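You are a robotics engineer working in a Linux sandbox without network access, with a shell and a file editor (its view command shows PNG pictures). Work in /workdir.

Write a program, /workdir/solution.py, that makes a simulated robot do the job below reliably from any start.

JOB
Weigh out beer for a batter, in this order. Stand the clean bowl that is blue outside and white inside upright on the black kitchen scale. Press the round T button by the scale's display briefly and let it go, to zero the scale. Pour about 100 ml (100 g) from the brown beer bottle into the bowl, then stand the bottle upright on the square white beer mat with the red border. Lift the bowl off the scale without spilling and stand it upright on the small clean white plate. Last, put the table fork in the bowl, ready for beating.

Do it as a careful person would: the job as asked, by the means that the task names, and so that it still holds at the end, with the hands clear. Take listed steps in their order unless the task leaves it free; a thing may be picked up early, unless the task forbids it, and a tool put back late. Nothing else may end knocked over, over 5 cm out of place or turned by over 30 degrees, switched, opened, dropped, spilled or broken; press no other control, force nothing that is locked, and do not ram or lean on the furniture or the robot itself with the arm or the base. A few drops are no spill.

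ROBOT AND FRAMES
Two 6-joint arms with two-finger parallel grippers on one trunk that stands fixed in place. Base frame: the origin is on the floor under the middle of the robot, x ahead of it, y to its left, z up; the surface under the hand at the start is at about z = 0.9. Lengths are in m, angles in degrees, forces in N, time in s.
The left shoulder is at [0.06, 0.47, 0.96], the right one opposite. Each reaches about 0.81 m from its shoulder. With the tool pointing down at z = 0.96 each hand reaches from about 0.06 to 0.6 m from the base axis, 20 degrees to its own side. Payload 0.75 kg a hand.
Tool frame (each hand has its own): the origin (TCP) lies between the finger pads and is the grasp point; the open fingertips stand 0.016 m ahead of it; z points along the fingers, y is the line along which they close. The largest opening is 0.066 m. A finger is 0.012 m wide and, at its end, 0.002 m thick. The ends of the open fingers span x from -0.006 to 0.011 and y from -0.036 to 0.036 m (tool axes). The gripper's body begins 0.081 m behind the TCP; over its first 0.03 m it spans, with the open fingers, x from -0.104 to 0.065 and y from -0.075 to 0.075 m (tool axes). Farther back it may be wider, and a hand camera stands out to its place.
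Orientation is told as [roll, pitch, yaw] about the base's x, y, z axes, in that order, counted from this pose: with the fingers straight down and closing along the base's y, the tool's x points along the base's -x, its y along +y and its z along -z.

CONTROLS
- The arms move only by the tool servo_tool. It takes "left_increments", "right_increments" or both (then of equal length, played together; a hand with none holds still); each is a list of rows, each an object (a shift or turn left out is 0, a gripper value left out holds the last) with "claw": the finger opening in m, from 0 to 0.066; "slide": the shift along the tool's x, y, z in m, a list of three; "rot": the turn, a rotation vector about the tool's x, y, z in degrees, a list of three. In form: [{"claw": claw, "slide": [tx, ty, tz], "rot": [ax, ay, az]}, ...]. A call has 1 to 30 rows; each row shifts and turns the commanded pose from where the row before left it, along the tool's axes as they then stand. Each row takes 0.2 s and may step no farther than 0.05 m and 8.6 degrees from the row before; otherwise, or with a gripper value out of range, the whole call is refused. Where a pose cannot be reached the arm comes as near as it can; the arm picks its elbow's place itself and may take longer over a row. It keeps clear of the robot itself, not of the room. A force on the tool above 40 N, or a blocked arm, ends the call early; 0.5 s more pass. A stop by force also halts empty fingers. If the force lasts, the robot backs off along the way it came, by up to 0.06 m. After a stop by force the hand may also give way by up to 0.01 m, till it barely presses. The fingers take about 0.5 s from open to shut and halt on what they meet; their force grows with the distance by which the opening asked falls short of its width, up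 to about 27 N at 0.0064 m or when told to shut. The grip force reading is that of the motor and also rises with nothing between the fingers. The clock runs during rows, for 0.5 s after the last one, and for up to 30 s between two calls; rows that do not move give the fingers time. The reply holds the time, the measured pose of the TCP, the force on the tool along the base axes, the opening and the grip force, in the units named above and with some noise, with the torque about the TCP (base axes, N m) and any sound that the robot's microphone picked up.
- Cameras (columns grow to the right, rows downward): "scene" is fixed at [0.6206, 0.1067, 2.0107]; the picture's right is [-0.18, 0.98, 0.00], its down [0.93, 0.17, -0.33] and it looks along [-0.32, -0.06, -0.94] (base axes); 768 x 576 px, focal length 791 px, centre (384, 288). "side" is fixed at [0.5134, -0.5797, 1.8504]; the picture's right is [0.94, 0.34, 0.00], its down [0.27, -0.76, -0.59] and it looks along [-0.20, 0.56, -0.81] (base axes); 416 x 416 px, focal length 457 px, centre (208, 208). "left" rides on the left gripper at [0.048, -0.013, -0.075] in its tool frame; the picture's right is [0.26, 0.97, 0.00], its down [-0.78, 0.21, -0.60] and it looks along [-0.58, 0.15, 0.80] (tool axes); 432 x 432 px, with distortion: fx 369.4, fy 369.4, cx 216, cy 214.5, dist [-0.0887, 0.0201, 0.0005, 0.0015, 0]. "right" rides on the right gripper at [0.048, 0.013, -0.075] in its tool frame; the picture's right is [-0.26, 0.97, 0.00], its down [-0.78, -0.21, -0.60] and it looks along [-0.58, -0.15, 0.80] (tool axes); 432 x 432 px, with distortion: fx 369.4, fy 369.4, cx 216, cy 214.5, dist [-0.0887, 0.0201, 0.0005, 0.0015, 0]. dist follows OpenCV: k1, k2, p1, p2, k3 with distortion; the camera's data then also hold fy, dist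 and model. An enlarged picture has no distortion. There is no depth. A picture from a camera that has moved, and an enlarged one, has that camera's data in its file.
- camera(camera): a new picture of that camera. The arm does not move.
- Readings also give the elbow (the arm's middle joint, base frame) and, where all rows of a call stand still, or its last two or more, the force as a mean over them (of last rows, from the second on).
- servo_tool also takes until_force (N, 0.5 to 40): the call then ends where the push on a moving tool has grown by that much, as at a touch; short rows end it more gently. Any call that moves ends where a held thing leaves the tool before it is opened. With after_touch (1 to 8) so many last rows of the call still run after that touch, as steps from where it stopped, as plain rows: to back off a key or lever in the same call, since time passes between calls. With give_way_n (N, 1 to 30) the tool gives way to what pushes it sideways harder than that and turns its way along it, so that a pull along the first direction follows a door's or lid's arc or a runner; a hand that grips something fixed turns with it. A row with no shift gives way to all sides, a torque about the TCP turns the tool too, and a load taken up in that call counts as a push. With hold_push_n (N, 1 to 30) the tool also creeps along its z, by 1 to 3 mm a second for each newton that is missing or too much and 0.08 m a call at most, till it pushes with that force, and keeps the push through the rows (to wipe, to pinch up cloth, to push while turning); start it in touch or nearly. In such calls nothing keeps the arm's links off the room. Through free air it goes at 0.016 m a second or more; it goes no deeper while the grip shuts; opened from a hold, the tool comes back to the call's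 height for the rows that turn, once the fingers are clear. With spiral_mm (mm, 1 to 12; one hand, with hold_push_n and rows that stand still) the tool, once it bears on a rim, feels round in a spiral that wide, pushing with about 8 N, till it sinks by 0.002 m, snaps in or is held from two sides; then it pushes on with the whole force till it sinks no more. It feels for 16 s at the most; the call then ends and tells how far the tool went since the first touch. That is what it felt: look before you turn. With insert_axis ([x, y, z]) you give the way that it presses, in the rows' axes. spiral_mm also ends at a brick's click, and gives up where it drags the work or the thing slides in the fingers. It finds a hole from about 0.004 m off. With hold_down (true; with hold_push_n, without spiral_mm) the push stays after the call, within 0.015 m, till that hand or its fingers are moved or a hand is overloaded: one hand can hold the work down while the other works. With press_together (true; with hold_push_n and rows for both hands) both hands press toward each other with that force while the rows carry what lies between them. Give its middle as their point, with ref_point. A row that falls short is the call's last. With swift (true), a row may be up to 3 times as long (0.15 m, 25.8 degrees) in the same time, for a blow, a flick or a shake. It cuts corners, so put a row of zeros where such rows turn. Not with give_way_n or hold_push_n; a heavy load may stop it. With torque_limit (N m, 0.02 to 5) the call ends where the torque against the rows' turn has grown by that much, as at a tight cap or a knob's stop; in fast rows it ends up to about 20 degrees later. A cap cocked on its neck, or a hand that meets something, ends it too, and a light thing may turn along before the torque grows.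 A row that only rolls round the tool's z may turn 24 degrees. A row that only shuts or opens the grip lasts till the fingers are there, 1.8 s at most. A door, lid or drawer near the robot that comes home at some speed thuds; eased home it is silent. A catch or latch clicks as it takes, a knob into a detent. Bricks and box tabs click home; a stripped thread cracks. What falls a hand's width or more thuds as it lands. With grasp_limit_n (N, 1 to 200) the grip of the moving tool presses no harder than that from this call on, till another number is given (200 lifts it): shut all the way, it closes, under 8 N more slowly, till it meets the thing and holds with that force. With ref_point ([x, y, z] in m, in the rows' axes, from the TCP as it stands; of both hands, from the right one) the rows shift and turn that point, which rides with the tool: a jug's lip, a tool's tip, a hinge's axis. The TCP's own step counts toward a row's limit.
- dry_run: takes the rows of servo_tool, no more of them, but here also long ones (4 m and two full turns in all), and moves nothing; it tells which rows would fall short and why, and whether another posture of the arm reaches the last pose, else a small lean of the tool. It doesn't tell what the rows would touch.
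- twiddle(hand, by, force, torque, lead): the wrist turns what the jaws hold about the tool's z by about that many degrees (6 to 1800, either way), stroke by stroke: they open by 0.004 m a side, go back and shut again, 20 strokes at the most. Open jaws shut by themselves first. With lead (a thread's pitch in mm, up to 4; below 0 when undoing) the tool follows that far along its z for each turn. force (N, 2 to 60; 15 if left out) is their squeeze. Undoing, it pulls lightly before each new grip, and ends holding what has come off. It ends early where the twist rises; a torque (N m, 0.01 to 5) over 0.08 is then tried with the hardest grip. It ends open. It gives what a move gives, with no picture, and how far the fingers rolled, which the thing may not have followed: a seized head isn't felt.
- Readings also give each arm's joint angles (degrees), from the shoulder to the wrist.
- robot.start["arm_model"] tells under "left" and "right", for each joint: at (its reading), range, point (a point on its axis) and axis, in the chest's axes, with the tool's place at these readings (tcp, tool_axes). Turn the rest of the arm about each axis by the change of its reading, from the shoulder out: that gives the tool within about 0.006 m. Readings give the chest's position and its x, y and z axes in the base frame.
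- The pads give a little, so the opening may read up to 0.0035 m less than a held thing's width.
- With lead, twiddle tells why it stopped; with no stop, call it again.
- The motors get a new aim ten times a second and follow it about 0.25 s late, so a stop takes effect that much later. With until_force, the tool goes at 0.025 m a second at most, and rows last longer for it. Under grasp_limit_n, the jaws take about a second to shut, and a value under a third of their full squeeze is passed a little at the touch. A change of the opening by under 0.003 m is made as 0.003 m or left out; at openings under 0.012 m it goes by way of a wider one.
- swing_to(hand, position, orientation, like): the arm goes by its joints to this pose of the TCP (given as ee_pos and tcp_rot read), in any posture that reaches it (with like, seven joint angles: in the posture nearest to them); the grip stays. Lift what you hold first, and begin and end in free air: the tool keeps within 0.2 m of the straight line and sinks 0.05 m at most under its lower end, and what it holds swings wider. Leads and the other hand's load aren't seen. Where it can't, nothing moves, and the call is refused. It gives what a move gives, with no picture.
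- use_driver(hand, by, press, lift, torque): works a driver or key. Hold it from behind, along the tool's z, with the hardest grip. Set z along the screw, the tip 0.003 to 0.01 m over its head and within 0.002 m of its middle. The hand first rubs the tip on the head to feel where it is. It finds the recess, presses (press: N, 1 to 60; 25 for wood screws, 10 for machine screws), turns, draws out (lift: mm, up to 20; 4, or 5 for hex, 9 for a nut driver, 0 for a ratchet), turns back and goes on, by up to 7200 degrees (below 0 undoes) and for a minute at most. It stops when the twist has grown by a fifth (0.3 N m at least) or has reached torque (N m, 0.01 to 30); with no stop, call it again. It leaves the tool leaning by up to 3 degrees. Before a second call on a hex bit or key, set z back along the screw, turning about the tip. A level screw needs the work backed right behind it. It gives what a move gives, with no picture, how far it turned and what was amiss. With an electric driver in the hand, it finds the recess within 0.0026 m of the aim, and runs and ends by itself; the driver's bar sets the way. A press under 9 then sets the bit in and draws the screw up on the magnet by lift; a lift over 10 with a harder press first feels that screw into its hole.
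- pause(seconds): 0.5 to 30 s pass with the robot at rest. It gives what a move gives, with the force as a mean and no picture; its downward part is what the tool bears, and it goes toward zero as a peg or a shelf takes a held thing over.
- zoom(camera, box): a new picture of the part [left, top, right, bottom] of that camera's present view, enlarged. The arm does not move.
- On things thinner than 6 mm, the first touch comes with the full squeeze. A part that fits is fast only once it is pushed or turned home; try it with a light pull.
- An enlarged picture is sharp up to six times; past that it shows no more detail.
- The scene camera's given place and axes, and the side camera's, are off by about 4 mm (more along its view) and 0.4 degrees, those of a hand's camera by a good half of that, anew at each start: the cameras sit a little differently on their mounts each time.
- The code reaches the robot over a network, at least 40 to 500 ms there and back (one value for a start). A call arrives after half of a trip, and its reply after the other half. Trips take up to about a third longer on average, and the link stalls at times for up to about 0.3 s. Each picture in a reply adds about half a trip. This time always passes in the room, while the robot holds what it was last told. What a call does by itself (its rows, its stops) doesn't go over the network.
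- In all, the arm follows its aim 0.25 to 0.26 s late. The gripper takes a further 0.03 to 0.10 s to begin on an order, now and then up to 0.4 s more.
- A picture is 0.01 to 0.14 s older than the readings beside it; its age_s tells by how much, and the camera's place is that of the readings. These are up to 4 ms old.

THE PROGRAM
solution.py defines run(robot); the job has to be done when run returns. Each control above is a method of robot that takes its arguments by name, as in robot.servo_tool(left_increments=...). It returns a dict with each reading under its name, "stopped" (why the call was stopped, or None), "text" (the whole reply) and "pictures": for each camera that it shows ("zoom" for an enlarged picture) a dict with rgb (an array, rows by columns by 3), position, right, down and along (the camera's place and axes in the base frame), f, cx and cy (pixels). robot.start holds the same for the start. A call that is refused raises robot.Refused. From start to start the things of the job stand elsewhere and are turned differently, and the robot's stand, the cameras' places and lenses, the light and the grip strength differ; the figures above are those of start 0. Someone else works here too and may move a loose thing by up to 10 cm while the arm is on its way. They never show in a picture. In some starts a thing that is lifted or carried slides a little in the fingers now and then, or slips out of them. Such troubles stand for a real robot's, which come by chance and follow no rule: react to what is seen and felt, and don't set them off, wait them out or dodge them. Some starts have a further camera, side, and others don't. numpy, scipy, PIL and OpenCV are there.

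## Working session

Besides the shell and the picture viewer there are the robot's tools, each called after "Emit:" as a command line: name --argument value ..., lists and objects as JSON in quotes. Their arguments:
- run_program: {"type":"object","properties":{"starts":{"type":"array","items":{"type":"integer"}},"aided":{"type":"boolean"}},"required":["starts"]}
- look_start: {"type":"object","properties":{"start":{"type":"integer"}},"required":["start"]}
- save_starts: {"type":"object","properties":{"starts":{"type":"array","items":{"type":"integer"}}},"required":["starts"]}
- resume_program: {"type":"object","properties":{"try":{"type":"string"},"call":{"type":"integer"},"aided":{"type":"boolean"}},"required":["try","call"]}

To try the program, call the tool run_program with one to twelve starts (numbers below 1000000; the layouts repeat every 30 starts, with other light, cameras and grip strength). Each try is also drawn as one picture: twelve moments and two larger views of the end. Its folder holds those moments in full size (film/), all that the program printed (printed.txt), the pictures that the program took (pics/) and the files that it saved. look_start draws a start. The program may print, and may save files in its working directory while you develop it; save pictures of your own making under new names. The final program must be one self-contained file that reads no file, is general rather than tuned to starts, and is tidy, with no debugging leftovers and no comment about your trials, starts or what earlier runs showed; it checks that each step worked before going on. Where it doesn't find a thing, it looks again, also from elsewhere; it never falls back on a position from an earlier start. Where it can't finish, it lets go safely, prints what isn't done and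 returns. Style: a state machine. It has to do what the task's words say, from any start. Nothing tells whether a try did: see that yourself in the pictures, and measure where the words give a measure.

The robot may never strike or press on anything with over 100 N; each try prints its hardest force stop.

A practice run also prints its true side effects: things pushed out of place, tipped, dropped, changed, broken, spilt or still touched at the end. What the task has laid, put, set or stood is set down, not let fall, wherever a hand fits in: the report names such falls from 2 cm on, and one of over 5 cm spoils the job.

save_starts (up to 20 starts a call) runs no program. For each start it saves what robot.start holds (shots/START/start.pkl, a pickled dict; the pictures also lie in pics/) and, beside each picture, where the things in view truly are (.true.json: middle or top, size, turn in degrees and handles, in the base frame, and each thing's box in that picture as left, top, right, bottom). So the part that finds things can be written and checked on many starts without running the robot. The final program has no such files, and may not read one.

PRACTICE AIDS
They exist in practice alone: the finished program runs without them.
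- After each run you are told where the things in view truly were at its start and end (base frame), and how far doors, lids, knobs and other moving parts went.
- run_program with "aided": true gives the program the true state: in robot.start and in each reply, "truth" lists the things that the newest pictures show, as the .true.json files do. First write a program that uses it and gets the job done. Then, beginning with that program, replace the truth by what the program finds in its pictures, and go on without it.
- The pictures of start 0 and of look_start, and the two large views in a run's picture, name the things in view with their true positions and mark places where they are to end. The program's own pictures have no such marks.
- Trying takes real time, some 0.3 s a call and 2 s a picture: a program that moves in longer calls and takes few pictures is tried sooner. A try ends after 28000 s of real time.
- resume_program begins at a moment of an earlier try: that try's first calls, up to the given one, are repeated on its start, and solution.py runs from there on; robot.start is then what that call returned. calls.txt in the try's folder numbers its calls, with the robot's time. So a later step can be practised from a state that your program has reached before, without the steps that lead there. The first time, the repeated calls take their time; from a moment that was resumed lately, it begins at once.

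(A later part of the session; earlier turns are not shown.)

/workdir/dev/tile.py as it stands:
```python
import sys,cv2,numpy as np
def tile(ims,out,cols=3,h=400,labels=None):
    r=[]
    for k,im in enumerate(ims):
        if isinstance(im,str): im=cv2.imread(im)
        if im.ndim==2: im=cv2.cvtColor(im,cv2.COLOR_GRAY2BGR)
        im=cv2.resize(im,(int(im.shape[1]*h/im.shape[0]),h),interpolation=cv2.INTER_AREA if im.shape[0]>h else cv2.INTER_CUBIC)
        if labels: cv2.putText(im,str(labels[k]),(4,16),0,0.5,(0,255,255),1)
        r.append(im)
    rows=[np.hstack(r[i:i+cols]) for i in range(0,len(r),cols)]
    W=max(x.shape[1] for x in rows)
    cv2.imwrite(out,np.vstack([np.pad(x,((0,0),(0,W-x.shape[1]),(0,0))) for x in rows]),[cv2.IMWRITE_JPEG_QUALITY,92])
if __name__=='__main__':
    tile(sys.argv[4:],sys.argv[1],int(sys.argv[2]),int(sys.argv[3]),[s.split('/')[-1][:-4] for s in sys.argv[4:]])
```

```bash
cd /workdir; cat src/p7_plan.py
```

```text
# ---------------------------------------------------------------- planning

MAST = (-0.17, 0.0, 0.06, 2.5)
BACK_HEIGHT = 1.03
HOVER, BACK_OFF = 0.045, 0.06
EASY_HEFT, MOST_HEFT = 1.15, 1.25
# The bottle's tilt, and how far its mouth is then short of the bowl's middle and above the rim.
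POUR_PATH = np.array([(0, 0.15, 0.17), (30, 0.072, 0.165), (45, 0.034, 0.13), (55, 0.018, 0.105), (60, 0.015, 0.093),
                      (75, 0.015, 0.07), (90, 0.015, 0.056), (110, 0.015, 0.05)])


def lift_from(spot):
    """The shift that brings a thing from a spot to the height of carrying, which is just clear of all flat things."""
    return (COUNTER + HOVER - spot[2]) * UP


def crowding(gaps, wanted=0.035):
    """Cost of the gaps (last axis) to a number of obstacles."""
    return np.where(gaps.min(-1) > 0.003, ((np.maximum(wanted - gaps, 0) / 0.012) ** 2).sum(-1), np.inf)


def distance_cost(first, second):
    """Cost of going from one posture to another."""
    return np.nan_to_num(0.4 * norm(first - second) ** 2, nan=np.inf, posinf=np.inf)


def ranked(costs):
    """The numbers of the options that are possible at all, the cheapest first."""
    return np.argsort(costs)[:np.isfinite(costs).sum()]


def ball_gaps(centres, radii, others, other_radii):
    return norm(centres[..., None, :] - others[..., None, :, :]) - radii[:, None] - other_radii


def swept(centres, radii):
    """The balls of a number of postures as one set."""
    return centres.reshape(-1, 3), np.tile(radii, len(centres))


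class Planner:
    """Chooses postures and ways that keep clear of the things, the back of the counter and the robot itself."""

    def __init__(self, world):
        self.world = world
        self.back = FAR_CORNER[0]
        self.most_heft = MOST_HEFT

    def balls(self, arm, q, opening, grip=None, load=None):
        centres, radii = arm_balls(arm.shoulder, q, opening)
        if load is None:
            return centres, radii
        held = placed(compose(arm.forward(q), grip), load.balls[:, :3])
        return np.concatenate([centres, held], -2), np.r_[radii, load.balls[:, 3]]

    def balls_now(self, arm, q=None):
        """The balls of an arm and its load, as it stands or in other postures. Empty fingers count as open."""
        load = self.world.load_of(arm)
        return self.balls(arm, arm.joints() if q is None else q, arm.width() if load else OPEN,
                          load and self.world.in_hand(load), load)

    def post_gaps(self, thing, centres, radii):
        posts = np.array(thing.posts() if thing else [MAST], float).reshape(-1, 4)
        if thing:
            posts[:, [0, 1, 3]] = placed(self.world.pose(thing), posts[:, [0, 1, 3]])
        aside = np.maximum(norm(centres[..., None, :2] - posts[:, :2]) - posts[:, 2], 0)
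        return np.hypot(aside, np.maximum(centres[..., 2:] - posts[:, 3], 0)).min(-1, initial=1) - radii

    def gaps(self, arm, centres, radii, touch=(), ignore=(), avoid=None):
        """The least gap of an arm's balls to each obstacle.

        The fingers may touch some things, and some things do not count. A load passes over whatever is flat.
        """
        index = np.arange(len(radii))
        fingers, arm_end = index < FINGER_BALLS, HAND_BALLS + 11
        carried = index >= arm_end
        outer = (index <= HAND_BALLS) | carried
        gaps = [np.where(fingers & bool(touch) | (index >= arm_end - 2), 1, centres[..., 2] - radii - COUNTER),
                np.hypot(np.maximum(self.back - centres[..., 0], 0),
                         np.maximum(centres[..., 2] - BACK_HEIGHT, 0)) - radii + 0.015]
        gaps += [np.where(fingers & (thing in touch) | carried & (not thing.is_tall), 1,
                          self.post_gaps(thing, centres, radii))
                 for thing in self.world.things if thing not in ignore and not thing.holder]
        gaps.append(self.post_gaps(None, centres, radii))
        own = slice(arm_end - 4, arm_end)
        gaps.append(ball_gaps(centres[..., outer, :], radii[outer], centres[..., own, :], radii[own]).min(-1))
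        gaps.append(ball_gaps(centres, radii, *(avoid or self.balls_now(self.world.other(arm)))).min(-1) - 0.01)
        return np.stack([gap.min(-1) for gap in gaps], -1)

    def cost(self, arm, q, opening, grip=None, load=None, mass=0.0, **options):
        """Cost of each set of postures (set, posture, joint)."""
        total = strain(q)
        able = np.isfinite(total)
        total[able] += (np.maximum(heft(q[able], mass).max(1) - EASY_HEFT, 0) / 0.05) ** 2
        total[able] += crowding(self.gaps(arm, *self.balls(arm, q[able], opening, grip, load), **options).min(1))
        return total

    def reach_cost(self, arm, pose, opening, steps, **options):
        """Postures and cost for an array of tool poses, each with some shifted copies (pose, step, xyz)."""
        rot, pos = pose
        shifted = pos[:, None] + np.stack(np.broadcast_arrays(0 * pos, *steps), 1)
        q = arm.inverse(np.repeat(rot[:, None], shifted.shape[1], 1), shifted)
        return q, self.cost(arm, q, opening, **options)

    def route(self, arm, start, goal, margin):
        """Rows of a way between two postures that is clear by this margin once away from its ends, or None.

        It may rise and draw in toward the shoulder. A load turns about the upright only, and stays low if it can.
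        """
        t = np.linspace(0, 1, 41)
        first, last = arm.forward(start), arm.forward(goal)
        loaded = self.world.load_of(arm) is not None
        change = last[0] @ first[0].T
        yaw = np.arctan2(change[1, 0] - change[0, 1], change[0, 0] + change[1, 1])
        heights, spans = grid([0, 0.12, 0.16, 0.2, 0.24, 0.29, 0.35], [1, 0.44, 0.36, 0.28]).T[..., None]
        paths, costs = [], []
        for wait, variant in grid([0, 0.2], [0, 1]):
            share, ramp = smooth((t - wait) / (1 - 2 * wait)), smooth(np.minimum(t, 1 - t) / (0.4 - wait))
            plain = start + share[:, None] * (goal - start)
            rot, pos, _, wrist = chain(arm.shoulder, plain)
            if loaded:
                spin = yaw - variant * np.copysign(2 * np.pi, yaw)
                rest = rot_log((rot_z(spin) @ first[0]).T @ last[0])
                rot = rot_z(share * spin) @ first[0] @ rot_exp(share[:, None] * rest)
                pos[:, 2] = np.interp(share, (0, 1), (first[1][2], last[1][2]))
                wrist[:, 2] = pos[:, 2] - rot[:, 2, 2] * WRIST_TO_TCP
            out = (wrist - arm.shoulder) * (1, 1, 0)
            hop, pull = np.maximum(COUNTER + heights - pos[:, 2], 0) * ramp, np.maximum(norm(out) - spans, 0) * ramp
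            wrists = wrist + hop[..., None] * UP - pull[..., None] * unit(out)
            path = arm.inverse(rot, wrists + rot[..., 2] * WRIST_TO_TCP)
            if variant and not loaded:
                path[..., 3:] = plain[:, 3:]
            paths.append(path)
            costs.append((30 if loaded else 6) * (hop.max(1) + pull.max(1)) + wait)
        paths = np.concatenate(paths)
        costs = np.concatenate(costs) + strain(paths[:, 3:])
        able = np.isfinite(costs)
        far = np.minimum(*(norm(arm.forward(paths[able])[1] - end[1]) for end in (first, last)))[..., None]
        gaps = self.gaps(arm, *self.balls_now(arm, paths[able]))
        gaps += np.maximum(0.008 - gaps[:, :1], 0)
        gaps[gaps < np.minimum(0.4 * far, margin)] = 0
        costs[able] += crowding(gaps, np.minimum(0.025 + 0.4 * far, 0.04 if loaded else 0.06)).sum(1) / 8
        if not np.isfinite(costs.min()):
            return None
        return self.paced(arm, paths[costs.argmin()], *((0.028, 5.0) if loaded or margin < 0.01 else (0.043, 7.3)))

    def detour(self, arm, start, goal, margin):
        """Rows of such a way with a stop in free space near one of its ends, or None."""
        yaw, *shift = grid(np.array([-40, 0, 40]) * DEG, [-0.12, 0, 0.08], [-0.12, 0, 0.12], [0.04, 0.12, 0.2]).T
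        stops = np.vstack([arm.inverse(rot_z(yaw) @ rot, pos + np.transpose(shift))
                           for rot, pos in map(arm.forward, (start, goal))])
        stops = stops[np.isfinite(strain(stops[:, None]))]
        costs = strain(stops[:, None]) + crowding(self.gaps(arm, *self.balls_now(arm, stops)), 0.06)
        for stop in stops[ranked(costs + norm(stops - start) + norm(stops - goal))[:12]]:
            first = self.route(arm, start, stop, margin)
            second = None if first is None else self.route(arm, stop, goal, margin)
            if second is not None:
                return np.vstack([first, second])
        return None

    def paced(self, arm, path, pace, turn):
        """The same path in rows that start and end softly."""
        rot, pos = arm.forward(path)
        effort = np.r_[0, np.cumsum(np.max([norm(np.diff(pos, axis=0)) / pace,
                                            norm(rot_log(np.swapaxes(rot[:-1], 1, 2) @ rot[1:])) / (turn * DEG),
                                            np.abs(np.diff(path, axis=0)).max(1) / (1.3 * turn * DEG)], 0) + 1e-9)]
        wanted = effort[-1] * eased(int(1.5 * effort[-1]) + 2)
        return np.stack([np.interp(wanted, effort, joint) for joint in path.T], 1)

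    def viewpoints(self, arm, mount, point, distances, wish=(0, 0), avoid=None):
        """Postures from which the hand's camera has a clear view of a point, the best first.

        The wish is the hand's yaw, counted from the way the arm points, and its lean.
        """
        yaw, lean, roll, distance = grid(np.arange(-90, 91, 15) * DEG, np.arange(-40, 31, 10) * DEG,
                                         np.array([-20, 0, 20]) * DEG, distances).T
        rot = rot_z(bearing(point - arm.shoulder) + yaw) @ rot_y(lean) @ rot_x(roll) @ TOOL_DOWN
        eye = point - rot @ mount[0] @ unit([0, -0.22, 1]) * distance[:, None]
        q, cost = self.reach_cost(arm, (rot, eye - rot @ mount[1]), OPEN, [], avoid=avoid)
        able = np.flatnonzero(np.isfinite(cost))
        ray = point + np.linspace(0.05, 0.9, 12)[:, None] * (eye[able] - point)[:, None]
        width = np.linspace(0.025, 0.005, 12)
        gaps = [ball_gaps(ray, width, *(avoid or self.balls_now(self.world.other(arm)))).min((1, 2))]
        gaps += [self.post_gaps(thing, ray, 0).min(1) for thing in self.world.things if thing.is_tall
                 and not thing.holder and norm((self.world.place(thing) - point)[:2]) > thing.radius]
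        cost = cost[able] + ((np.maximum(0.02 - np.stack(gaps, -1), 0) / 0.008) ** 2).sum(-1) + (
            ((yaw - wish[0]) / 0.7) ** 2 + ((lean - wish[1]) / 0.4) ** 2 + (roll / 0.5) ** 2
            + ((distance - distances[0]) / 0.08) ** 2)[able]
        return q[able[np.argsort(cost)], 0]

    def bowl_grasp(self, bowl, start, spot, parked):
        """The arm and rim grasp that best take the bowl to a spot, with the postures at both ends; or None."""
        sides, pitches = np.arange(0, 360, 15) * DEG, np.arange(-45, 46, 15) * DEG
        choices = grid([-1, 1], pitches, sides)
        rot, pos = bowl.grasp(choices[:, 2], choices[:, 0], choices[:, 1])
        best = np.inf, None
        for arm in self.world.arms.values():
            if self.world.load_of(arm):
                continue
            (take, take_cost), (put, put_cost) = (
                self.reach_cost(arm, (rot, pos + place), bowl.opening, [rot @ bowl.standoffs[0], HOVER * UP],
                                mass=bowl.mass, touch=[bowl], ignore=[bowl], avoid=parked[arm.name])
                for place in (start, spot))
            take, put = take[:, 0].reshape(-1, len(sides), 1, 6), put[:, 0].reshape(-1, 1, len(sides), 6)
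            take_cost = (take_cost + (choices[:, 1] / 0.4) ** 2).reshape(-1, len(sides), 1)
            cost = take_cost + put_cost.reshape(-1, 1, len(sides)) + distance_cost(take, put)
            grip, first, last = np.unravel_index(cost.argmin(), cost.shape)
            if cost.min() < best[0]:
                flip, pitch, side = choices[grip * len(sides) + first]
                best = cost.min(), (arm, bowl.grasp(side, flip, pitch), take[grip, first, 0], put[grip, 0, last])
        return best[1]

    def relay_spot(self, bowl, spot, parked):
        """A free spot among the things from which the other arm can take the bowl on."""
        others = [thing for thing in self.world.things if thing is not bowl]
        front = min(self.world.place(thing)[0] - thing.radius for thing in others)
        places = grid(np.arange(front + 0.04, self.back - 0.1, 0.02), np.arange(-0.1, 0.25, 0.02), [COUNTER])
        free = np.min([self.post_gaps(thing, places, bowl.radius) for thing in others], 0) > 0.01
        start = self.world.place(bowl)
        for place in sorted(places[free], key=lambda place: norm(place - (0.3, 0, COUNTER)))[:40:2]:
            if self.bowl_grasp(bowl, place, spot, parked) and self.bowl_grasp(bowl, start, place, parked):
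                return place
        raise Trouble("no way to carry the bowl")

    def stand_options(self, arm, thing, grip, spot, avoid=None):
        """The postures (down, backed off, above) that stand a held thing on a spot, and their costs."""
        rot, pos = compose((rot_z(np.arange(0, 360, 7.5) * DEG), spot), invert(grip))
        return self.reach_cost(arm, (rot, pos), thing.opening, [-BACK_OFF * rot[..., 2], lift_from(spot)],
                               mass=thing.mass, touch=[thing], ignore=[thing], avoid=avoid)

    def draw_in(self, arm, thing):
        """The shortest clear shift along the counter after which the shoulder can lift a gripped thing."""
        (rot, pos), foot = arm.goal(), self.world.place(thing)
        distance, turn = grid(np.arange(0, 0.121, 0.01), np.array([0, -20, 20, -40, 40]) * DEG).T
        steps = distance[:, None] * heading(bearing(arm.shoulder - pos) + turn)
        q = arm.inverse(rot, pos + steps)
        gaps = [self.post_gaps(other, foot + steps, thing.radius) for other in self.world.things if other is not thing]
        clear = (np.min(gaps, 0) > 0.008) & np.isfinite(strain(q[:, None])) | (distance == 0)
        cost = distance + np.maximum(heft(q, thing.mass) - self.most_heft, 0)
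        return steps[np.where(clear, cost, np.inf).argmin()]

    def pour_poses(self, arm, grip, rim, side, skew, nearer, tilts):
        """Tool poses that tilt the held bottle over the bowl, the hand pointing to that side."""
        rim = rim + nearer * heading(bearing(arm.shoulder - rim))
        way = heading(side - arm.side * np.pi / 2 + skew)
        rot = rot_exp(np.cross(UP, way) * tilts[:, None] * DEG) @ rot_z(side - bearing(grip[0][2]))
        back, high = (np.interp(tilts, POUR_PATH[:, 0], POUR_PATH[:, column])[:, None] for column in (1, 2))
        return compose((rot, rim - back * way + high * UP - rot[..., 2] * Bottle.height), invert(grip))

    def pour_options(self, arm, bottle, grip, rim, avoid):
        """Ways (side, skew, nearer) to pour, with their postures from upright to fully tilted and their costs."""
        ways = grid(np.arange(-90, 91, 10) * DEG, np.arange(-20, 21, 10) * DEG, [0, 0.02])
        q = np.array([arm.inverse(*self.pour_poses(arm, grip, rim, *way, np.linspace(0, 100, 9))) for way in ways])
        cost = self.cost(arm, q, OPEN, grip, bottle, bottle.mass, ignore=[bottle], avoid=avoid)
        return ways, q, cost + (ways[:, 1] / 0.3) ** 2 + (ways[:, 2] / 0.015) ** 2

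    def bottle_grasp(self, bottle, rim, spot, parked):
        """The arm and grasp that best take the bottle, pour from it if a rim is given, and stand it on a spot.

        If no grasp serves for both, the bottle will have to be put back after pouring and taken anew.
        """
        sides, best = np.arange(-120, 121, 7.5) * DEG, (np.inf, None)
        for arm in self.world.arms.values():
            avoid = parked[arm.name]
            for pitch in np.array([5, 10, 17, 25]) * DEG:
                rot, pos = bottle.grasp(sides, pitch)
                q, cost = self.reach_cost(arm, (rot, pos + self.world.place(bottle)), OPEN,
                                          [rot @ bottle.standoffs[1], rot @ bottle.standoffs[0], HOVER * UP],
                                          mass=bottle.mass / 2, touch=[bottle], avoid=avoid)
                if not np.isfinite(cost.min()):
                    continue
                grip = invert(bottle.grasp(0.0, pitch))
                ends, onward = self.stand_options(arm, bottle, grip, spot, avoid)
                if rim is not None:
                    _, pours, pour_cost = self.pour_options(arm, bottle, grip, rim, avoid)
                    onward = (onward + distance_cost(pours[:, :1], ends[:, 0])).min(1)
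                    ends, onward = pours, pour_cost + np.minimum(onward, 25)
                cost = cost + 6 * pitch + (onward + distance_cost(q[:, :1], ends[:, 0])).min(1)
                if cost.min() < best[0]:
                    best = cost.min(), (arm, bottle.grasp(sides[cost.argmin()], pitch), q[cost.argmin(), 2])
        if best[1] is None:
            raise Trouble("no way to carry the bottle")
        return best[1]

    def lay_options(self, arm, fork, grip, bowl, avoid=None):
        """Ways to lay the held fork in the bowl, with their postures (down, backed off, above) and costs."""
        ways = np.arange(0, 360, 10) * DEG
        rot, pos = compose(fork.lying_in_bowl(ways), invert(grip))
        q, cost = self.reach_cost(arm, (rot, pos + self.world.place(bowl)), fork.opening,
                                  [-BACK_OFF * rot[..., 2], 0.075 * UP], touch=[bowl], avoid=avoid)
        return ways, q, cost

    def fork_grasp(self, fork, bowl, parked):
        """The arm and grasp that best take the fork and lay it in the bowl.

        If there is no other way, the fingers may come near the low things beside it.
        """
        choices, best = grid([-1, 1], np.array([-13, 0, 13]) * DEG), (np.inf, None)
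        low_things = [thing for thing in self.world.things if not thing.is_tall]
        for arm in self.world.arms.values():
            for flip, pitch in choices:
                grasp = fork.grasp(flip, pitch)
                rot, pos = compose(self.world.pose(fork), grasp)
                _, ends, end_cost = self.lay_options(arm, fork, invert(grasp), bowl, parked[arm.name])
                for touch, penalty in (([fork], 0), (low_things, 50)):
                    q, cost = self.reach_cost(arm, (rot[None], pos[None]), fork.opening,
                                              fork.standoffs @ rot.T, touch=touch, avoid=parked[arm.name])
                    total = cost[0] + penalty + 4 * abs(pitch) + (end_cost + distance_cost(ends[:, 0], q[0, 0])).min()
                    if total < best[0]:
                        best = total, (arm, grasp, q[0, 1])
        if best[1] is None:
            raise Trouble("no way to carry the fork")
        return best[1]

    def press_options(self, scale, parked):
        """The arm and the tool's axes that best press the scale's button with shut fingers."""
        yaw, lean = grid(np.arange(-90, 91, 15) * DEG, np.arange(-35, 1, 5) * DEG).T
        best = np.inf, None
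        for arm in self.world.arms.values():
            if self.world.load_of(arm):
                continue
            button = self.world.place(scale, scale.button)
            rot = rot_z(bearing(button - arm.shoulder) + yaw) @ rot_y(lean) @ TOOL_DOWN
            q, cost = self.reach_cost(arm, (rot, button - rot @ FINGERTIP), 0.0, [0.1 * UP],
                                      touch=[scale], avoid=parked[arm.name])
            cost += (lean / 0.3) ** 2 + (yaw / 1.5) ** 2
            if cost.min() < best[0]:
                best = cost.min(), (arm, rot[cost.argmin()], q[cost.argmin(), 1])
        if best[1] is None:
            raise Trouble("no way to the scale's button")
        return best[1]
```

```bash
cd /workdir; P=runs/017_start3605/pics; python3 dev/tile.py /workdir/view/a.jpg 4 400 $P/235_zoom.png $P/239_right.png $P/241_right.png $P/248_zoom.png $P/261_zoom.png $P/262_zoom.png $P/265_right.png $P/267_right.png
```

```text
(no output)
```

View /workdir/view/a.jpg

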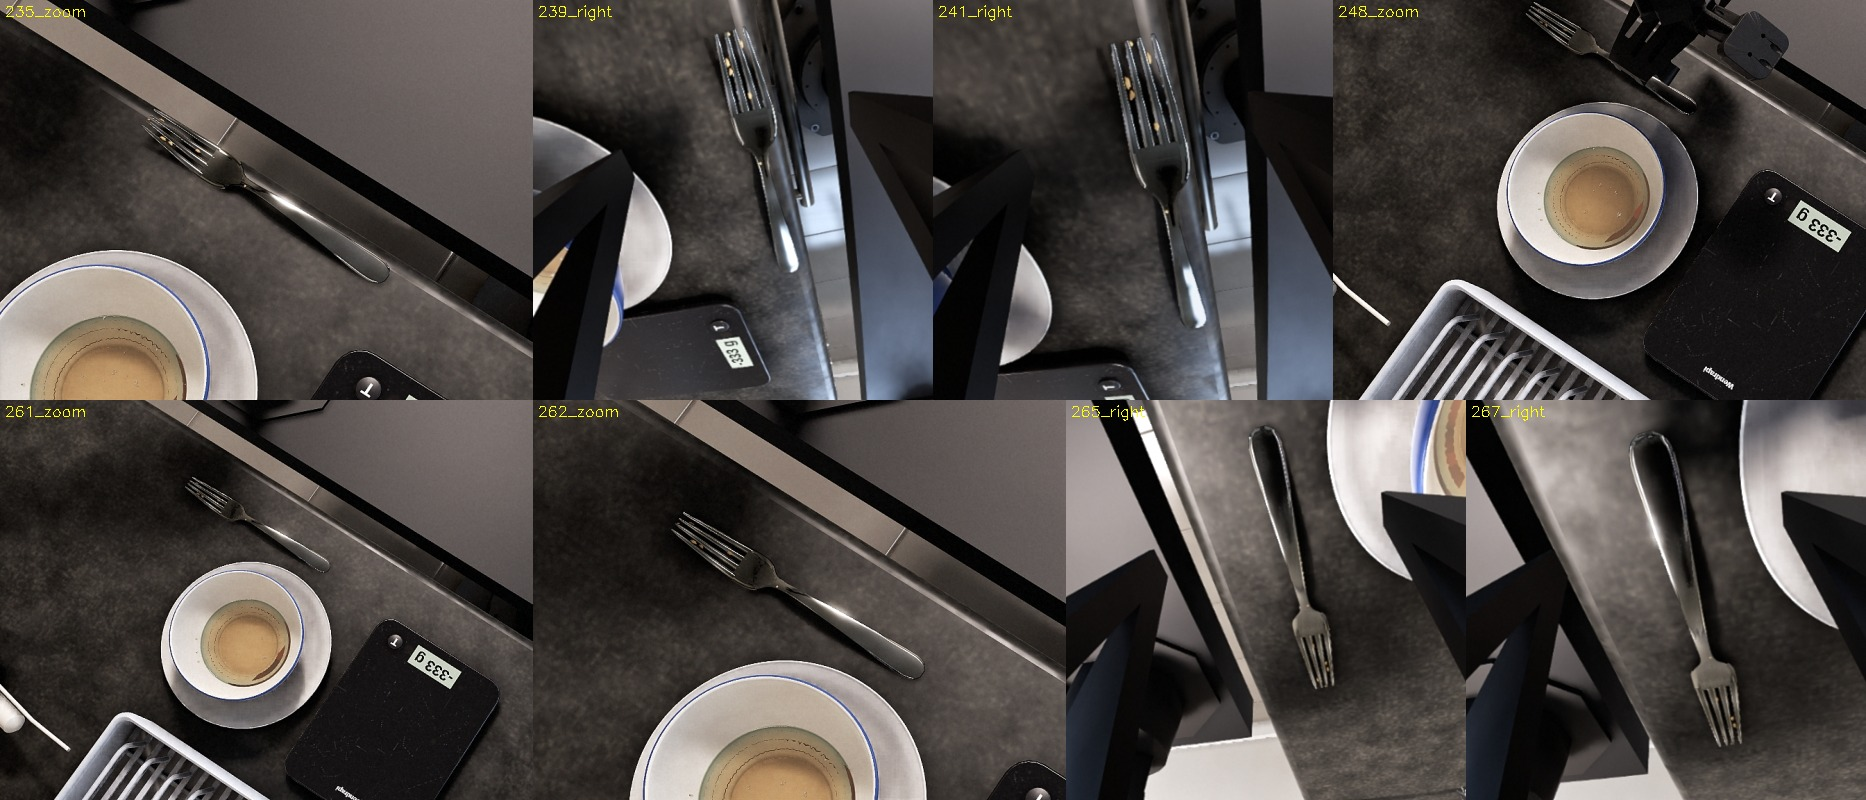

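```bash
cd /workdir/dev; ls; cat t59.py; echo ------; cat t60.py; echo -----; cat build.sh; cat shim.py 2>/dev/null | head -80
```

```text
build.sh
cal.pkl
cmp.py
disp.pkl
disp2.pkl
disp_lab.pkl
disp_new.pkl
e100.py
e101.py
e102.py
e103.py
e104.py
e_bowl.py
e_bowl2.py
e_cal.py
e_drag.py
e_forkdata.py
e_job.py
e_pour.py
e_truefork.py
ed.py
exp2.py
explib.py
fake.py
faults.py
final_017.py
fit0.py
fork.pkl
forkcand.pkl
forkdata.py
forkpics.pkl
fric.pkl
fric.py
fric2.py
fuzz.sh
geo.py
inhand.py
kin.py
kin0.py
lib.py
logs.py
mkglyph.py
moved.py
pics.py
pourlog.py
sheet.py
shim.py
show.py
slides.py
src_008
src_010
src_013
src_014
src_015
src_016
src_017
sum.sh
t1.py
t10.py
t11.py
t12.py
t13.py
t14.py
t15.py
t16.py
t17.py
t18.py
t19.py
t2.py
t20.py
t21.py
t22.py
t23.py
t24.py
t25.py
t26.py
t27.py
t28.py
t29.py
t3.py
t30.py
t31.py
t32.py
t33.py
t34.py
t35.py
t36.py
t4.py
t40.py
t41.py
t42.py
t43.py
t44.py
t45.py
t46.py
t47.py
t48.py
t49.py
t5.py
t50.py
t51.py
t52.py
t53.py
t54.py
t55.py
t56.py
t57.py
t58.py
t59.py
t6.py
t60.py
t7.py
t8.py
t9.py
tile.py
"""bottle set-down: true bottle minus true mat (mm), and estimate errors, in the hand's frame (forward, left)"""
from lib import *
import os
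from scipy.spatial.transform import Rotation as R
for run in sorted(sum([glob.glob(f'/workdir/runs/{p}*') for p in sys.argv[1:]],[])):
    run=os.path.basename(run)
    try: L=loadlog(run)
    except Exception: continue
    out=[]; M=None; B=None
    for i,e in enumerate(L[:-1]):
        x=L[i+1]['extra']; T=truths(e['r']); M=T.get('beer mat',M); B=T.get('beer bottle')
        if not e['extra'] or 'bottle_to_mat' not in e['extra']['stack'] or not B: continue
        st=e['extra']['stack']; h=x['things']['bottle'][2] or (h if out else 'left')
        if e['tag'].startswith('servo') and h+'_increments' in e['kw'] and 'stand' in st:
            if not out:
                z=(R.from_euler('xyz',e['state'][h+'_tcp_rot'],degrees=True).as_matrix()@TOOL_DOWN)[:,2]; F=rot_z(bearing(z)).T
                out.append(f"{h[0]} {bearing(z)/DEG:.0f}")
            f=lambda v:'%.0f,%.0f'%tuple((F@v)[:2]*1000)
            eb,em=np.array(x['things']['bottle'][1]),np.array(x['things']['mat'][1])
            out.append(f"{st[-4][:2]} {f(np.array(B['centre'])-M['centre'])}({f(eb-em)})/{B['tilt']}")
    if out:
        x=L[-1]['extra']; 
        print(run[2:],' '.join(out),'| matErr',f(em-M['centre']))
------
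from lib import *
for run in sys.argv[1:]:
    L=loadlog(run); print(run); M=None
    for i,e in enumerate(L[:-1]):
        x=L[i+1]['extra']; T=truths(e['r']); M=T.get('beer mat',M); B=T.get('beer bottle')
        if not e['extra'] or 'bottle_to_mat' not in e['extra']['stack'] or not B: continue
        rb,eb=np.array(x['things']['bottle'][0]),np.array(x['things']['bottle'][1]); em=np.array(x['things']['mat'][1])
        mid=eb+rb@(0,0,.104)
        print('  ',i,e['tag'][:12].ljust(12),'/'.join(e['extra']['stack'][-5:-3]).ljust(26),'midErr',np.round((mid-B['centre'])*1000),'foot-mid',np.round((eb-mid)[:2]*1000),'tilt',B['tilt'],'matErr',np.round((em-M['centre'])[:2]*1000))
        if 'let_go' in e['extra']['stack']: break
-----
#!/bin/bash
cd /workdir; cat src/p*.py > solution.py
if [ $# -gt 0 ]; then cat dev/shim.py dev/e_job.py >> solution.py; for f in "$@"; do [ "$f" != log ] && cat dev/$f >> solution.py; done; fi
python3 -m py_compile solution.py && rm -rf __pycache__; wc -l solution.py
# ---- development shim
import os, sys, pickle, time
START=int(os.getcwd().split('start')[-1].split('_')[0])
sys.stdout=open('out.txt','w',buffering=1)
np.set_printoptions(precision=4,suppress=True,linewidth=200)
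LOG=[]; TAG=['']; TRUTH={}
class Spy:
    def __init__(s,robot):
        s._r=robot; s.Refused=robot.Refused; s.start=robot.start; s.resumed='arm_model' not in robot.start or robot.start.get('time_s',1)>0
        if s.resumed:
            f=f'/workdir/shots/{START}/start.pkl'
            if not os.path.exists(f): f=sorted(__import__('glob').glob(f'/workdir/runs/*_start{START}/start.pkl'))[0]
            first=pickle.load(open(f,'rb')); s.start={**first,**robot.pause(seconds=.5),'pictures':first['pictures']}
        else: pickle.dump(s.start,open('start.pkl','wb'))
        s.state=s.start; s._note('start',{},s.start)
    def _note(s,name,kw,r):
        t=r.get('truth',[]); t=t['things'] if isinstance(t,dict) else t
        for a in t: TRUTH[a['name']+('_top' if 'top' in a else '')]=a
        if 'left_ee_pos' in r: s.state={k:v for k,v in r.items() if k not in('pictures','text','truth')}
        LOG.append(dict(tag=f"{name} {kw.get('camera','')} {TAG[0]}".replace('  ',' '),kw=kw,r=r,state=s.state,extra=EXTRA()))
    def __getattr__(s,name):
        def f(**kw):
            r=getattr(s._r,name)(**kw); s._note(name,kw,r); return r
        return f
def EXTRA(): return None
def th(k):
    t=TRUTH[k]; return t['centre'],t.get('yaw'),t.get('tilt'),t.get('foot_top_z')
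def run(robot):
    try: experiment(Spy(robot))
    finally: pickle.dump(LOG,open('log.pkl','wb'))
```

```bash
cd /workdir/dev; export OMP_NUM_THREADS=1 OPENBLAS_NUM_THREADS=1; python3 t59.py 014 015 016 2>&1 | tail -60
```

```text
4_start14 l 26 tr 1,-3(-0,-3)/1 mo 8,-3(-2,-3)/2 mo 8,-4(-1,-3)/1 se 8,-4(-1,-3)/1 le 7,-6(-1,-3)/0 mo 6,-5(-1,-3)/0 | matErr -1,3
4_start19 l 28 tr 1,-0(0,-1)/1 mo 2,1(-0,0)/1 mo 3,2(3,1)/1 se 4,1(2,1)/1 le 1,2(3,1)/1 mo 1,2(3,1)/1 | matErr 1,-6
4_start21 l 36 tr 2,-1(0,0)/2 mo -4,-3(1,0)/2 mo -3,-4(2,0)/1 se -3,-4(2,0)/1 le -1,-3(2,0)/0 mo -1,-3(2,0)/0 | matErr 1,-1
4_start22 l 36 tr -2,-1(-1,-2)/1 mo -8,6(-1,-1)/1 mo -9,3(0,-3)/1 se -9,3(0,-3)/1 le -10,3(0,-3)/0 mo -10,3(0,-3)/0 | matErr 1,0
4_start24 l 31 tr 0,-1(1,-4)/2 mo 3,-3(1,-4)/2 se 2,-1(-0,1)/2 mo 1,-5(1,-4)/1 se 1,-5(2,-4)/1 le 1,-4(1,-4)/0 mo 1,-4(1,-4)/0 | matErr -2,0
4_start27 l 32 tr 1,1(-1,0)/2 mo -7,1(-1,1)/2 mo -8,-3(-1,-1)/1 se -8,-4(-2,-1)/0 le -8,-4(-1,-1)/0 mo -8,-4(-1,-1)/0 | matErr -0,-2
4_start29 l 26 tr 2,-1(-0,0)/1 mo 1,-0(0,1)/1 mo -0,-3(1,-0)/0 se -0,-3(1,-0)/0 le -0,-3(1,-0)/0 mo -0,-3(1,-0)/0 | matErr 2,-3
4_start30 l 43 tr -1,-1(0,0)/1 mo -3,-0(-0,-1)/1 mo -3,-2(-0,-2)/1 se -3,-2(-1,-2)/1 le -5,-2(-0,-2)/0 mo -5,-2(-0,-2)/0 | matErr 2,-3
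4_start31 l 21 tr 0,0(0,0)/1 mo 0,-2(0,-2)/1 mo -1,-3(0,-2)/0 se -1,-3(0,-2)/0 le -1,-2(0,-2)/0 mo -1,-2(0,-2)/0 | matErr 2,-4
4_start34 l 29 tr -4,-3(-1,-1)/1 mo -2,-4(-1,-0)/1 mo -2,-6(1,-2)/0 se -2,-6(1,-2)/0 le -2,-6(1,-2)/0 mo -2,-6(1,-2)/0 | matErr 3,-4
4_start37 l 28 tr 0,0(1,-1)/1 mo 1,-3(-0,-3)/2 se 2,-2(1,0)/1 mo 3,-3(2,0)/1 se 3,-3(2,0)/1 le 1,-2(2,0)/0 mo 1,-2(2,0)/0 | matErr -0,-0
4_start39 l 27 tr -1,-2(0,-1)/4 mo -10,-2(1,-1)/3 mo -10,-3(2,-2)/3 se -10,-3(2,-2)/3 le -5,1(2,-2)/1 mo -5,1(2,-2)/1 | matErr -2,0
5_start40 l 39 tr -0,-2(0,-1)/2 mo -2,-1(2,-1)/2 se -5,-3(-1,0)/1 mo -5,-3(0,0)/1 se -4,-3(1,0)/1 le -6,-3(0,0)/0 mo -6,-3(0,0)/0 | matErr -5,5
5_start41 l 40 tr -2,-1(-2,-0)/0 mo -8,0(-1,-1)/0 mo -8,-1(-1,-2)/0 se -8,-1(-1,-2)/0 le -8,-1(-1,-2)/0 mo -8,-1(-1,-2)/0 | matErr -2,1
5_start42 l -5 tr 0,0(-1,0)/1 mo 3,-2(-1,-1)/1 mo 4,-2(1,-1)/1 se 2,-3(-0,-1)/0 le 2,-3(1,-1)/0 mo 2,-3(1,-1)/0 | matErr 6,-3
5_start43 l 37 tr 4,-5(-2,-4)/2 mo 3,-5(-1,-3)/2 mo 2,-6(-1,-3)/1 se 2,-6(-2,-3)/1 le 3,-7(-1,-3)/0 mo 3,-7(-1,-3)/0 | matErr 3,-2
5_start44 l 23 tr 2,-1(-0,-0)/2 mo 10,-2(0,-1)/2 mo 10,-5(1,-4)/1 se 10,-5(2,-4)/1 le 8,-5(1,-4)/0 mo 8,-5(1,-4)/0 | matErr -0,3
5_start45 l 14 tr -2,-1(-1,-2)/1 mo -11,-0(1,-2)/1 se -12,-1(-1,1)/1 mo -14,1(1,0)/1 se -14,1(1,0)/1 le -15,3(1,0)/1 mo -15,3(1,0)/1 tr 1,-1(2,0)/0 se 1,-2(2,-1)/1 mo 0,-3(2,-1)/0 mo -1,-2(3,-2)/0 se -1,-2(3,-2)/0 le -2,-1(3,-2)/1 mo -2,-1(3,-2)/1 | matErr -1,1
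5_start46 l 37 tr 2,-2(-0,-0)/0 mo 0,-3(-1,-1)/1 mo -1,-4(-0,-2)/0 se -1,-4(0,-2)/0 le -1,-4(-0,-2)/0 mo -1,-4(-0,-2)/0 | matErr 6,-6
5_start47 l 24 tr -1,-4(-2,-3)/2 mo -9,-1(-0,-2)/3 mo -10,-2(2,-2)/2 se -10,-2(2,-2)/2 le -6,-3(2,-2)/0 mo -6,-3(2,-2)/0 | matErr -1,-4
5_start48 l -2 tr 2,1(-0,-0)/2 mo 3,2(-0,-1)/1 mo 3,2(0,1)/1 se 3,2(0,1)/1 le 1,1(0,1)/0 mo 1,1(0,1)/0 | matErr -1,-3
5_start49 l 27 tr -1,-2(-2,-1)/0 mo -1,-2(-1,-1)/1 mo -4,-1(-1,-2)/1 se -4,-1(-1,-2)/1 le -4,-1(-1,-2)/1 mo -4,-1(-1,-2)/1 | matErr 2,-6
5_start50 l 29 tr -2,-2(0,-3)/2 mo 2,-2(0,-4)/2 se 1,-3(-0,0)/2 mo 1,-3(1,-1)/1 se 2,-2(2,-1)/1 le -0,-2(1,-1)/0 mo -0,-2(1,-1)/0 | matErr 4,-5
5_start51 l 35 tr 2,-4(-0,-3)/1 mo -1,-5(-1,-2)/1 mo -2,-6(-1,-3)/1 se -2,-6(-1,-3)/1 le 1,-6(-1,-3)/0 mo 1,-6(-1,-3)/0 | matErr 0,-3
6_start27 l 31 tr -0,-2(1,-2)/1 mo -7,-3(1,-3)/1 mo -7,-4(1,-2)/0 se -7,-4(1,-2)/0 le -7,-4(1,-2)/0 mo -7,-4(1,-2)/0 | matErr 0,-2
6_start39 l 18 tr 1,-3(0,-2)/2 mo 1,-1(0,-2)/1 mo -0,-1(2,-2)/1 se -0,-1(2,-2)/1 le -3,-1(2,-2)/1 mo -3,-1(2,-2)/1 | matErr -3,-1
6_start42 l -5 tr 0,-1(-0,-2)/1 mo 3,2(2,-1)/2 se 2,1(-1,1)/2 mo 1,-1(0,-2)/1 se 1,-1(0,-2)/1 le -1,-0(0,-2)/0 mo -1,-0(0,-2)/0 | matErr 2,-1
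6_start43 l 38 tr 2,-3(0,-2)/1 mo 3,-4(0,-3)/1 mo 3,-5(1,-3)/0 se 3,-5(1,-3)/0 le 2,-5(1,-3)/0 mo 2,-5(1,-3)/0 | matErr 3,-1
6_start45 l 10 tr 1,-0(1,-1)/1 mo -2,-1(0,-0)/1 se -2,-3(1,-0)/0 mo -4,-2(1,-1)/0 se -4,-2(0,-1)/1 le -5,-2(1,-1)/1 mo -5,-2(1,-1)/1 | matErr -2,1
6_start52 l 34 tr -1,-2(1,-2)/1 mo -9,5(2,-2)/1 se -11,4(-0,0)/2 mo -11,1(2,-3)/0 se -10,1(2,-4)/0 le -11,1(2,-3)/0 mo -11,1(2,-3)/0 | matErr 1,-2
6_start53 l 40 tr -1,-2(-1,-1)/0 mo 0,0(-1,-2)/1 se 1,-1(-0,1)/1 mo 2,-1(1,-0)/0 se 2,-1(1,-0)/1 le 1,-1(1,-0)/0 mo 1,-1(1,-0)/0 | matErr 2,-3
6_start54 l 33 tr -3,-1(1,-2)/2 mo -7,-2(1,-3)/3 se -8,-1(-0,1)/2 mo -7,-3(1,-2)/2 se -7,-4(1,-2)/2 le -10,-4(1,-2)/0 mo -10,-4(1,-2)/0 | matErr -5,2
6_start55 l 19 tr 2,-1(-1,-1)/1 mo 1,-3(-1,-1)/1 mo 1,-3(1,-2)/0 se 2,-4(1,-2)/0 le 2,-4(1,-2)/0 mo 2,-4(1,-2)/0 | matErr 3,0
6_start56 l 35 tr -0,-2(-2,-3)/1 mo 1,-2(-2,-2)/1 mo 1,-3(-2,-3)/1 se 1,-3(-2,-2)/1 le -0,-4(-2,-3)/0 mo -0,-4(-2,-3)/0 | matErr 5,-5
6_start57 l 24 tr 1,-4(-0,-3)/1 mo 0,-4(0,-3)/1 mo 0,-7(2,-3)/0 se 0,-7(2,-3)/0 le 0,-7(2,-3)/0 mo 0,-7(2,-3)/0 | matErr 2,-2
6_start58 l 38 tr 2,-1(-1,0)/0 mo -8,-1(-1,-0)/1 se -7,-2(-0,0)/1 mo -6,-3(1,-1)/0 se -5,-2(2,-1)/0 le -5,-2(1,-1)/0 mo -5,-2(1,-1)/0 | matErr -2,0
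```

```bash
cd /workdir/dev; export OMP_NUM_THREADS=1 OPENBLAS_NUM_THREADS=1; python3 t60.py 015_start45 016_start52 014_start22 015_start44 016_start54 2>&1 | cut -c1-170 | tail -90
```

```text
015_start45
   157 zoom scene b <genexpr>/spots            midErr [ 2. -0. -1.] foot-mid [ 0. -1.] tilt 2 matErr [2. 1.]
   158 servo_tool b watch/travel               midErr [ 2.  1. -1.] foot-mid [ 0. -1.] tilt 2 matErr [2. 1.]
   159 zoom scene b bottle_to_mat/measure_held midErr [ 2.  1. -1.] foot-mid [ 0. -1.] tilt 2 matErr [2. 1.]
   160 zoom side bo bottle_to_mat/measure_held midErr [ 1.  1. -1.] foot-mid [-2.  0.] tilt 2 matErr [2. 1.]
   161 camera left  bottle_to_mat/measure_held midErr [ 1.  1. -0.] foot-mid [-2.  0.] tilt 2 matErr [2. 1.]
   162 servo_tool b stand/travel               midErr [2. 2. 0.] foot-mid [ 1. -1.] tilt 1 matErr [2. 1.]
   163 camera right <genexpr>/spots            midErr [2. 2. 0.] foot-mid [ 1. -1.] tilt 1 matErr [ 0. -0.]
   164 zoom scene b stand/measure_held         midErr [1. 1. 5.] foot-mid [ 4. -1.] tilt 1 matErr [ 0. -0.]
   165 zoom side bo stand/measure_held         midErr [1. 1. 2.] foot-mid [ 3. -1.] tilt 1 matErr [ 0. -0.]
   166 camera left  stand/measure_held         midErr [4. 2. 2.] foot-mid [ 8. -0.] tilt 1 matErr [ 0. -0.]
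   167 servo_tool b set_down/move              midErr [4. 2. 2.] foot-mid [ 9. -1.] tilt 1 matErr [ 0. -0.]
   168 servo_tool b set_down/settle            midErr [3. 2. 2.] foot-mid [7. 2.] tilt 1 matErr [ 0. -0.]
   169 servo_tool b set_down/move              midErr [4. 2. 2.] foot-mid [9. 2.] tilt 1 matErr [-2.  1.]
   170 servo_tool b stand/set_down             midErr [4. 2. 2.] foot-mid [9. 2.] tilt 1 matErr [-2.  1.]
   171 servo_tool b set_down/let_go            midErr [14.  2.  0.] foot-mid [0. 0.] tilt 1 matErr [-2.  1.]
016_start52
   189 zoom scene b <genexpr>/spots            midErr [ 3. -3. -1.] foot-mid [ 0. -1.] tilt 1 matErr [ 6. -3.]
   190 servo_tool b watch/travel               midErr [ 3. -3. -1.] foot-mid [ 0. -1.] tilt 1 matErr [ 6. -3.]
   191 zoom scene b bottle_to_mat/measure_held midErr [ 3. -3. -3.] foot-mid [ 0. -1.] tilt 1 matErr [ 6. -3.]
   192 zoom side bo bottle_to_mat/measure_held midErr [ 3. -3. -1.] foot-mid [ 1. -1.] tilt 1 matErr [ 6. -3.]
   193 camera left  bottle_to_mat/measure_held midErr [ 4. -3. -0.] foot-mid [ 2. -1.] tilt 1 matErr [ 6. -3.]
   194 servo_tool b stand/travel               midErr [ 7. -1. -1.] foot-mid [ 1. -1.] tilt 1 matErr [ 6. -3.]
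   195 camera right <genexpr>/spots            midErr [ 7. -1. -1.] foot-mid [ 1. -1.] tilt 1 matErr [ 2. -1.]
   196 zoom scene b stand/measure_held         midErr [ 7. -1.  5.] foot-mid [ 0. -1.] tilt 1 matErr [ 2. -1.]
   197 camera left  stand/measure_held         midErr [ 9. -0.  4.] foot-mid [5. 1.] tilt 1 matErr [ 2. -1.]
   198 servo_tool b set_down/move              midErr [ 9. -1.  4.] foot-mid [5. 0.] tilt 1 matErr [ 2. -1.]
   199 servo_tool b set_down/settle            midErr [ 9. -0.  4.] foot-mid [3. 2.] tilt 2 matErr [ 2. -1.]
   200 servo_tool b set_down/move              midErr [10.  0.  4.] foot-mid [5. 2.] tilt 0 matErr [ 2. -1.]
   201 servo_tool b stand/set_down             midErr [ 9. -0.  4.] foot-mid [5. 2.] tilt 0 matErr [ 2. -1.]
   202 servo_tool b set_down/let_go            midErr [15.  3.  1.] foot-mid [0. 0.] tilt 0 matErr [ 2. -1.]
014_start22
   146 zoom scene b <genexpr>/spots            midErr [ 3. -1. -0.] foot-mid [-0. -1.] tilt 1 matErr [ 5. -2.]
   147 servo_tool b watch/travel               midErr [ 3. -2. -0.] foot-mid [-0. -1.] tilt 1 matErr [ 5. -2.]
   148 zoom scene b bottle_to_mat/measure_held midErr [ 2. -2. -3.] foot-mid [-0. -1.] tilt 1 matErr [ 5. -2.]
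   149 zoom side bo bottle_to_mat/measure_held midErr [ 2. -2. -0.] foot-mid [-1. -1.] tilt 1 matErr [ 5. -2.]
   150 camera left  bottle_to_mat/measure_held midErr [ 3. -2. -0.] foot-mid [-0. -1.] tilt 1 matErr [ 5. -2.]
   151 servo_tool b stand/travel               midErr [ 6. -1. -1.] foot-mid [ 0. -1.] tilt 1 matErr [ 5. -2.]
   152 camera right <genexpr>/spots            midErr [ 6. -1. -1.] foot-mid [ 0. -1.] tilt 1 matErr [1. 1.]
   153 zoom scene b stand/measure_held         midErr [ 6. -1.  6.] foot-mid [-0. -1.] tilt 1 matErr [1. 1.]
   154 camera left  stand/measure_held         midErr [ 8. -0.  4.] foot-mid [3. 0.] tilt 1 matErr [1. 1.]
   155 servo_tool b set_down/move              midErr [8. 0. 5.] foot-mid [ 3. -0.] tilt 1 matErr [1. 1.]
   156 servo_tool b set_down/move              midErr [8. 0. 4.] foot-mid [4. 1.] tilt 1 matErr [1. 1.]
   157 servo_tool b stand/set_down             midErr [8. 0. 4.] foot-mid [4. 1.] tilt 1 matErr [1. 1.]
   158 servo_tool b set_down/let_go            midErr [13.  1.  1.] foot-mid [0. 0.] tilt 0 matErr [1. 1.]
015_start44
   162 zoom scene b <genexpr>/spots            midErr [-2.  5. -0.] foot-mid [-0. -0.] tilt 1 matErr [-2.  4.]
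   163 servo_tool b watch/travel               midErr [-2.  5.  1.] foot-mid [-0. -0.] tilt 1 matErr [-2.  4.]
   164 zoom scene b bottle_to_mat/measure_held midErr [-2.  5.  1.] foot-mid [-0. -0.] tilt 1 matErr [-2.  4.]
   165 camera left  bottle_to_mat/measure_held midErr [-1.  4.  1.] foot-mid [ 0. -1.] tilt 1 matErr [-2.  4.]
   166 servo_tool b stand/travel               midErr [-4.  4.  0.] foot-mid [-1. -1.] tilt 2 matErr [-2.  4.]
   167 camera right <genexpr>/spots            midErr [-4.  4.  0.] foot-mid [-1. -1.] tilt 2 matErr [-2.  3.]
   168 zoom scene b stand/measure_held         midErr [-2.  5.  6.] foot-mid [-3. -2.] tilt 2 matErr [-2.  3.]
   169 camera right stand/measure_held         midErr [-5.  5.  1.] foot-mid [-9. -4.] tilt 2 matErr [-2.  3.]
   170 camera left  stand/measure_held         midErr [-5.  5.  1.] foot-mid [-8. -3.] tilt 2 matErr [-1.  3.]
   171 servo_tool b set_down/move              midErr [-4.  4.  1.] foot-mid [-7. -4.] tilt 2 matErr [-1.  3.]
   172 servo_tool b set_down/move              midErr [-4.  5. -0.] foot-mid [-6. -4.] tilt 1 matErr [-1.  3.]
   173 servo_tool b stand/set_down             midErr [-4.  5.  0.] foot-mid [-6. -4.] tilt 1 matErr [-1.  3.]
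   174 servo_tool b set_down/let_go            midErr [-8.  2.  1.] foot-mid [0. 0.] tilt 0 matErr [-1.  3.]
016_start54
   155 zoom scene b <genexpr>/spots            midErr [-4.  1. -0.] foot-mid [ 1. -1.] tilt 2 matErr [-6. -0.]
   156 servo_tool b watch/travel               midErr [-4.  2. -0.] foot-mid [ 1. -1.] tilt 2 matErr [-6. -0.]
   157 zoom scene b bottle_to_mat/measure_held midErr [-4.  2.  1.] foot-mid [ 1. -1.] tilt 2 matErr [-6. -0.]
   158 camera left  bottle_to_mat/measure_held midErr [-3.  1. -0.] foot-mid [ 2. -1.] tilt 2 matErr [-6. -0.]
   159 servo_tool b stand/travel               midErr [-4.  2. -1.] foot-mid [ 2. -1.] tilt 2 matErr [-6. -0.]
   160 camera right <genexpr>/spots            midErr [-4.  1. -1.] foot-mid [ 2. -1.] tilt 2 matErr [-5. -1.]
   161 zoom scene b stand/measure_held         midErr [-4.  1. -1.] foot-mid [ 2. -1.] tilt 2 matErr [-5. -1.]
   162 camera left  stand/measure_held         midErr [-2.  1.  2.] foot-mid [5. 1.] tilt 2 matErr [-5. -1.]
   163 servo_tool b set_down/move              midErr [-3.  2.  1.] foot-mid [5. 1.] tilt 3 matErr [-5. -1.]
   164 servo_tool b set_down/settle            midErr [-3.  2.  1.] foot-mid [3. 2.] tilt 2 matErr [-5. -1.]
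   165 servo_tool b set_down/move              midErr [-3.  2.  1.] foot-mid [4. 3.] tilt 2 matErr [-5. -1.]
   166 servo_tool b stand/set_down             midErr [-3.  2.  1.] foot-mid [4. 3.] tilt 2 matErr [-5. -1.]
   167 servo_tool b set_down/let_go            midErr [3. 8. 1.] foot-mid [0. 0.] tilt 0 matErr [-5. -1.]
```

```bash
cd /workdir; cat dev/e_job.py; bash dev/build.sh log
```

```text
JOB=[None]
def EXTRA():
    j=JOB[0]
    if j is None: return None
    w=j.world
    return dict(things={t.name:(*w.pose(t),t.holder and t.holder.name) for t in w.things},mean=w.mean.copy(),cov=w.cov.astype(np.float32),blocks=dict(w.blocks),
        grips={t.name:t.grip_pose for t in w.things if t.holder},aim={h:a.aim.copy() for h,a in w.arms.items()},trim={h:a.trim.copy() for h,a in w.arms.items()},target={h:a.target.copy() for h,a in w.arms.items()},senses={h:a.senses.copy() for h,a in w.arms.items()},wall=(time.time(),time.process_time()),
        stack=[f.f_code.co_name for f in frames()],grams=j.pourer.grams,tilt=j.pourer.tilt)
def frames():
    f=sys._getframe(); out=[]
    while f: out.append(f); f=f.f_back
    return [f for f in out[::-1] if f.f_code.co_filename==out[0].f_code.co_filename][2:-4]
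def experiment(robot):
    job=Job(robot); JOB[0]=job
    ns=job.next_state
    def nxt():
        s=ns(); TAG[0]=s.__name__ if s else ''; return s
    job.next_state=nxt
    PATCH(job)
    job.run()
def PATCH(job): pass
def restore_job(job,run,call,**flags):
    L=pickle.load(open(f'/workdir/runs/{run}/log.pkl','rb')); x,y=L[call+1]['extra'],L[call]['extra']; w=job.world
    w.mean,w.cov,w.blocks=x['mean'].copy(),x['cov'].astype(float),dict(x['blocks'])
    for n,(R,p,h) in x['things'].items():
        t=getattr(job,n); w.things.append(t)
        if h: t.holder=w.arms[h]; t.grip_pose=x['grips'][n]; t.grip_width=w.arms[h].width(); t.last_stand=w.value(n)[:3].copy()
    for h,a in w.arms.items(): a.aim,a.trim,a.target,a.senses,a.lost_aim=x['aim'][h],y['trim'][h],y['target'][h],y['senses'][h],False
    job.planner.back=max(w.place(job.scale)[0]+0.125,w.place(job.bottle)[0]+0.05)
    job.surveyed=job.calibrated=True; job.pourer.grams=x['grams']; job.__dict__.update(flags)
2199 solution.py
```

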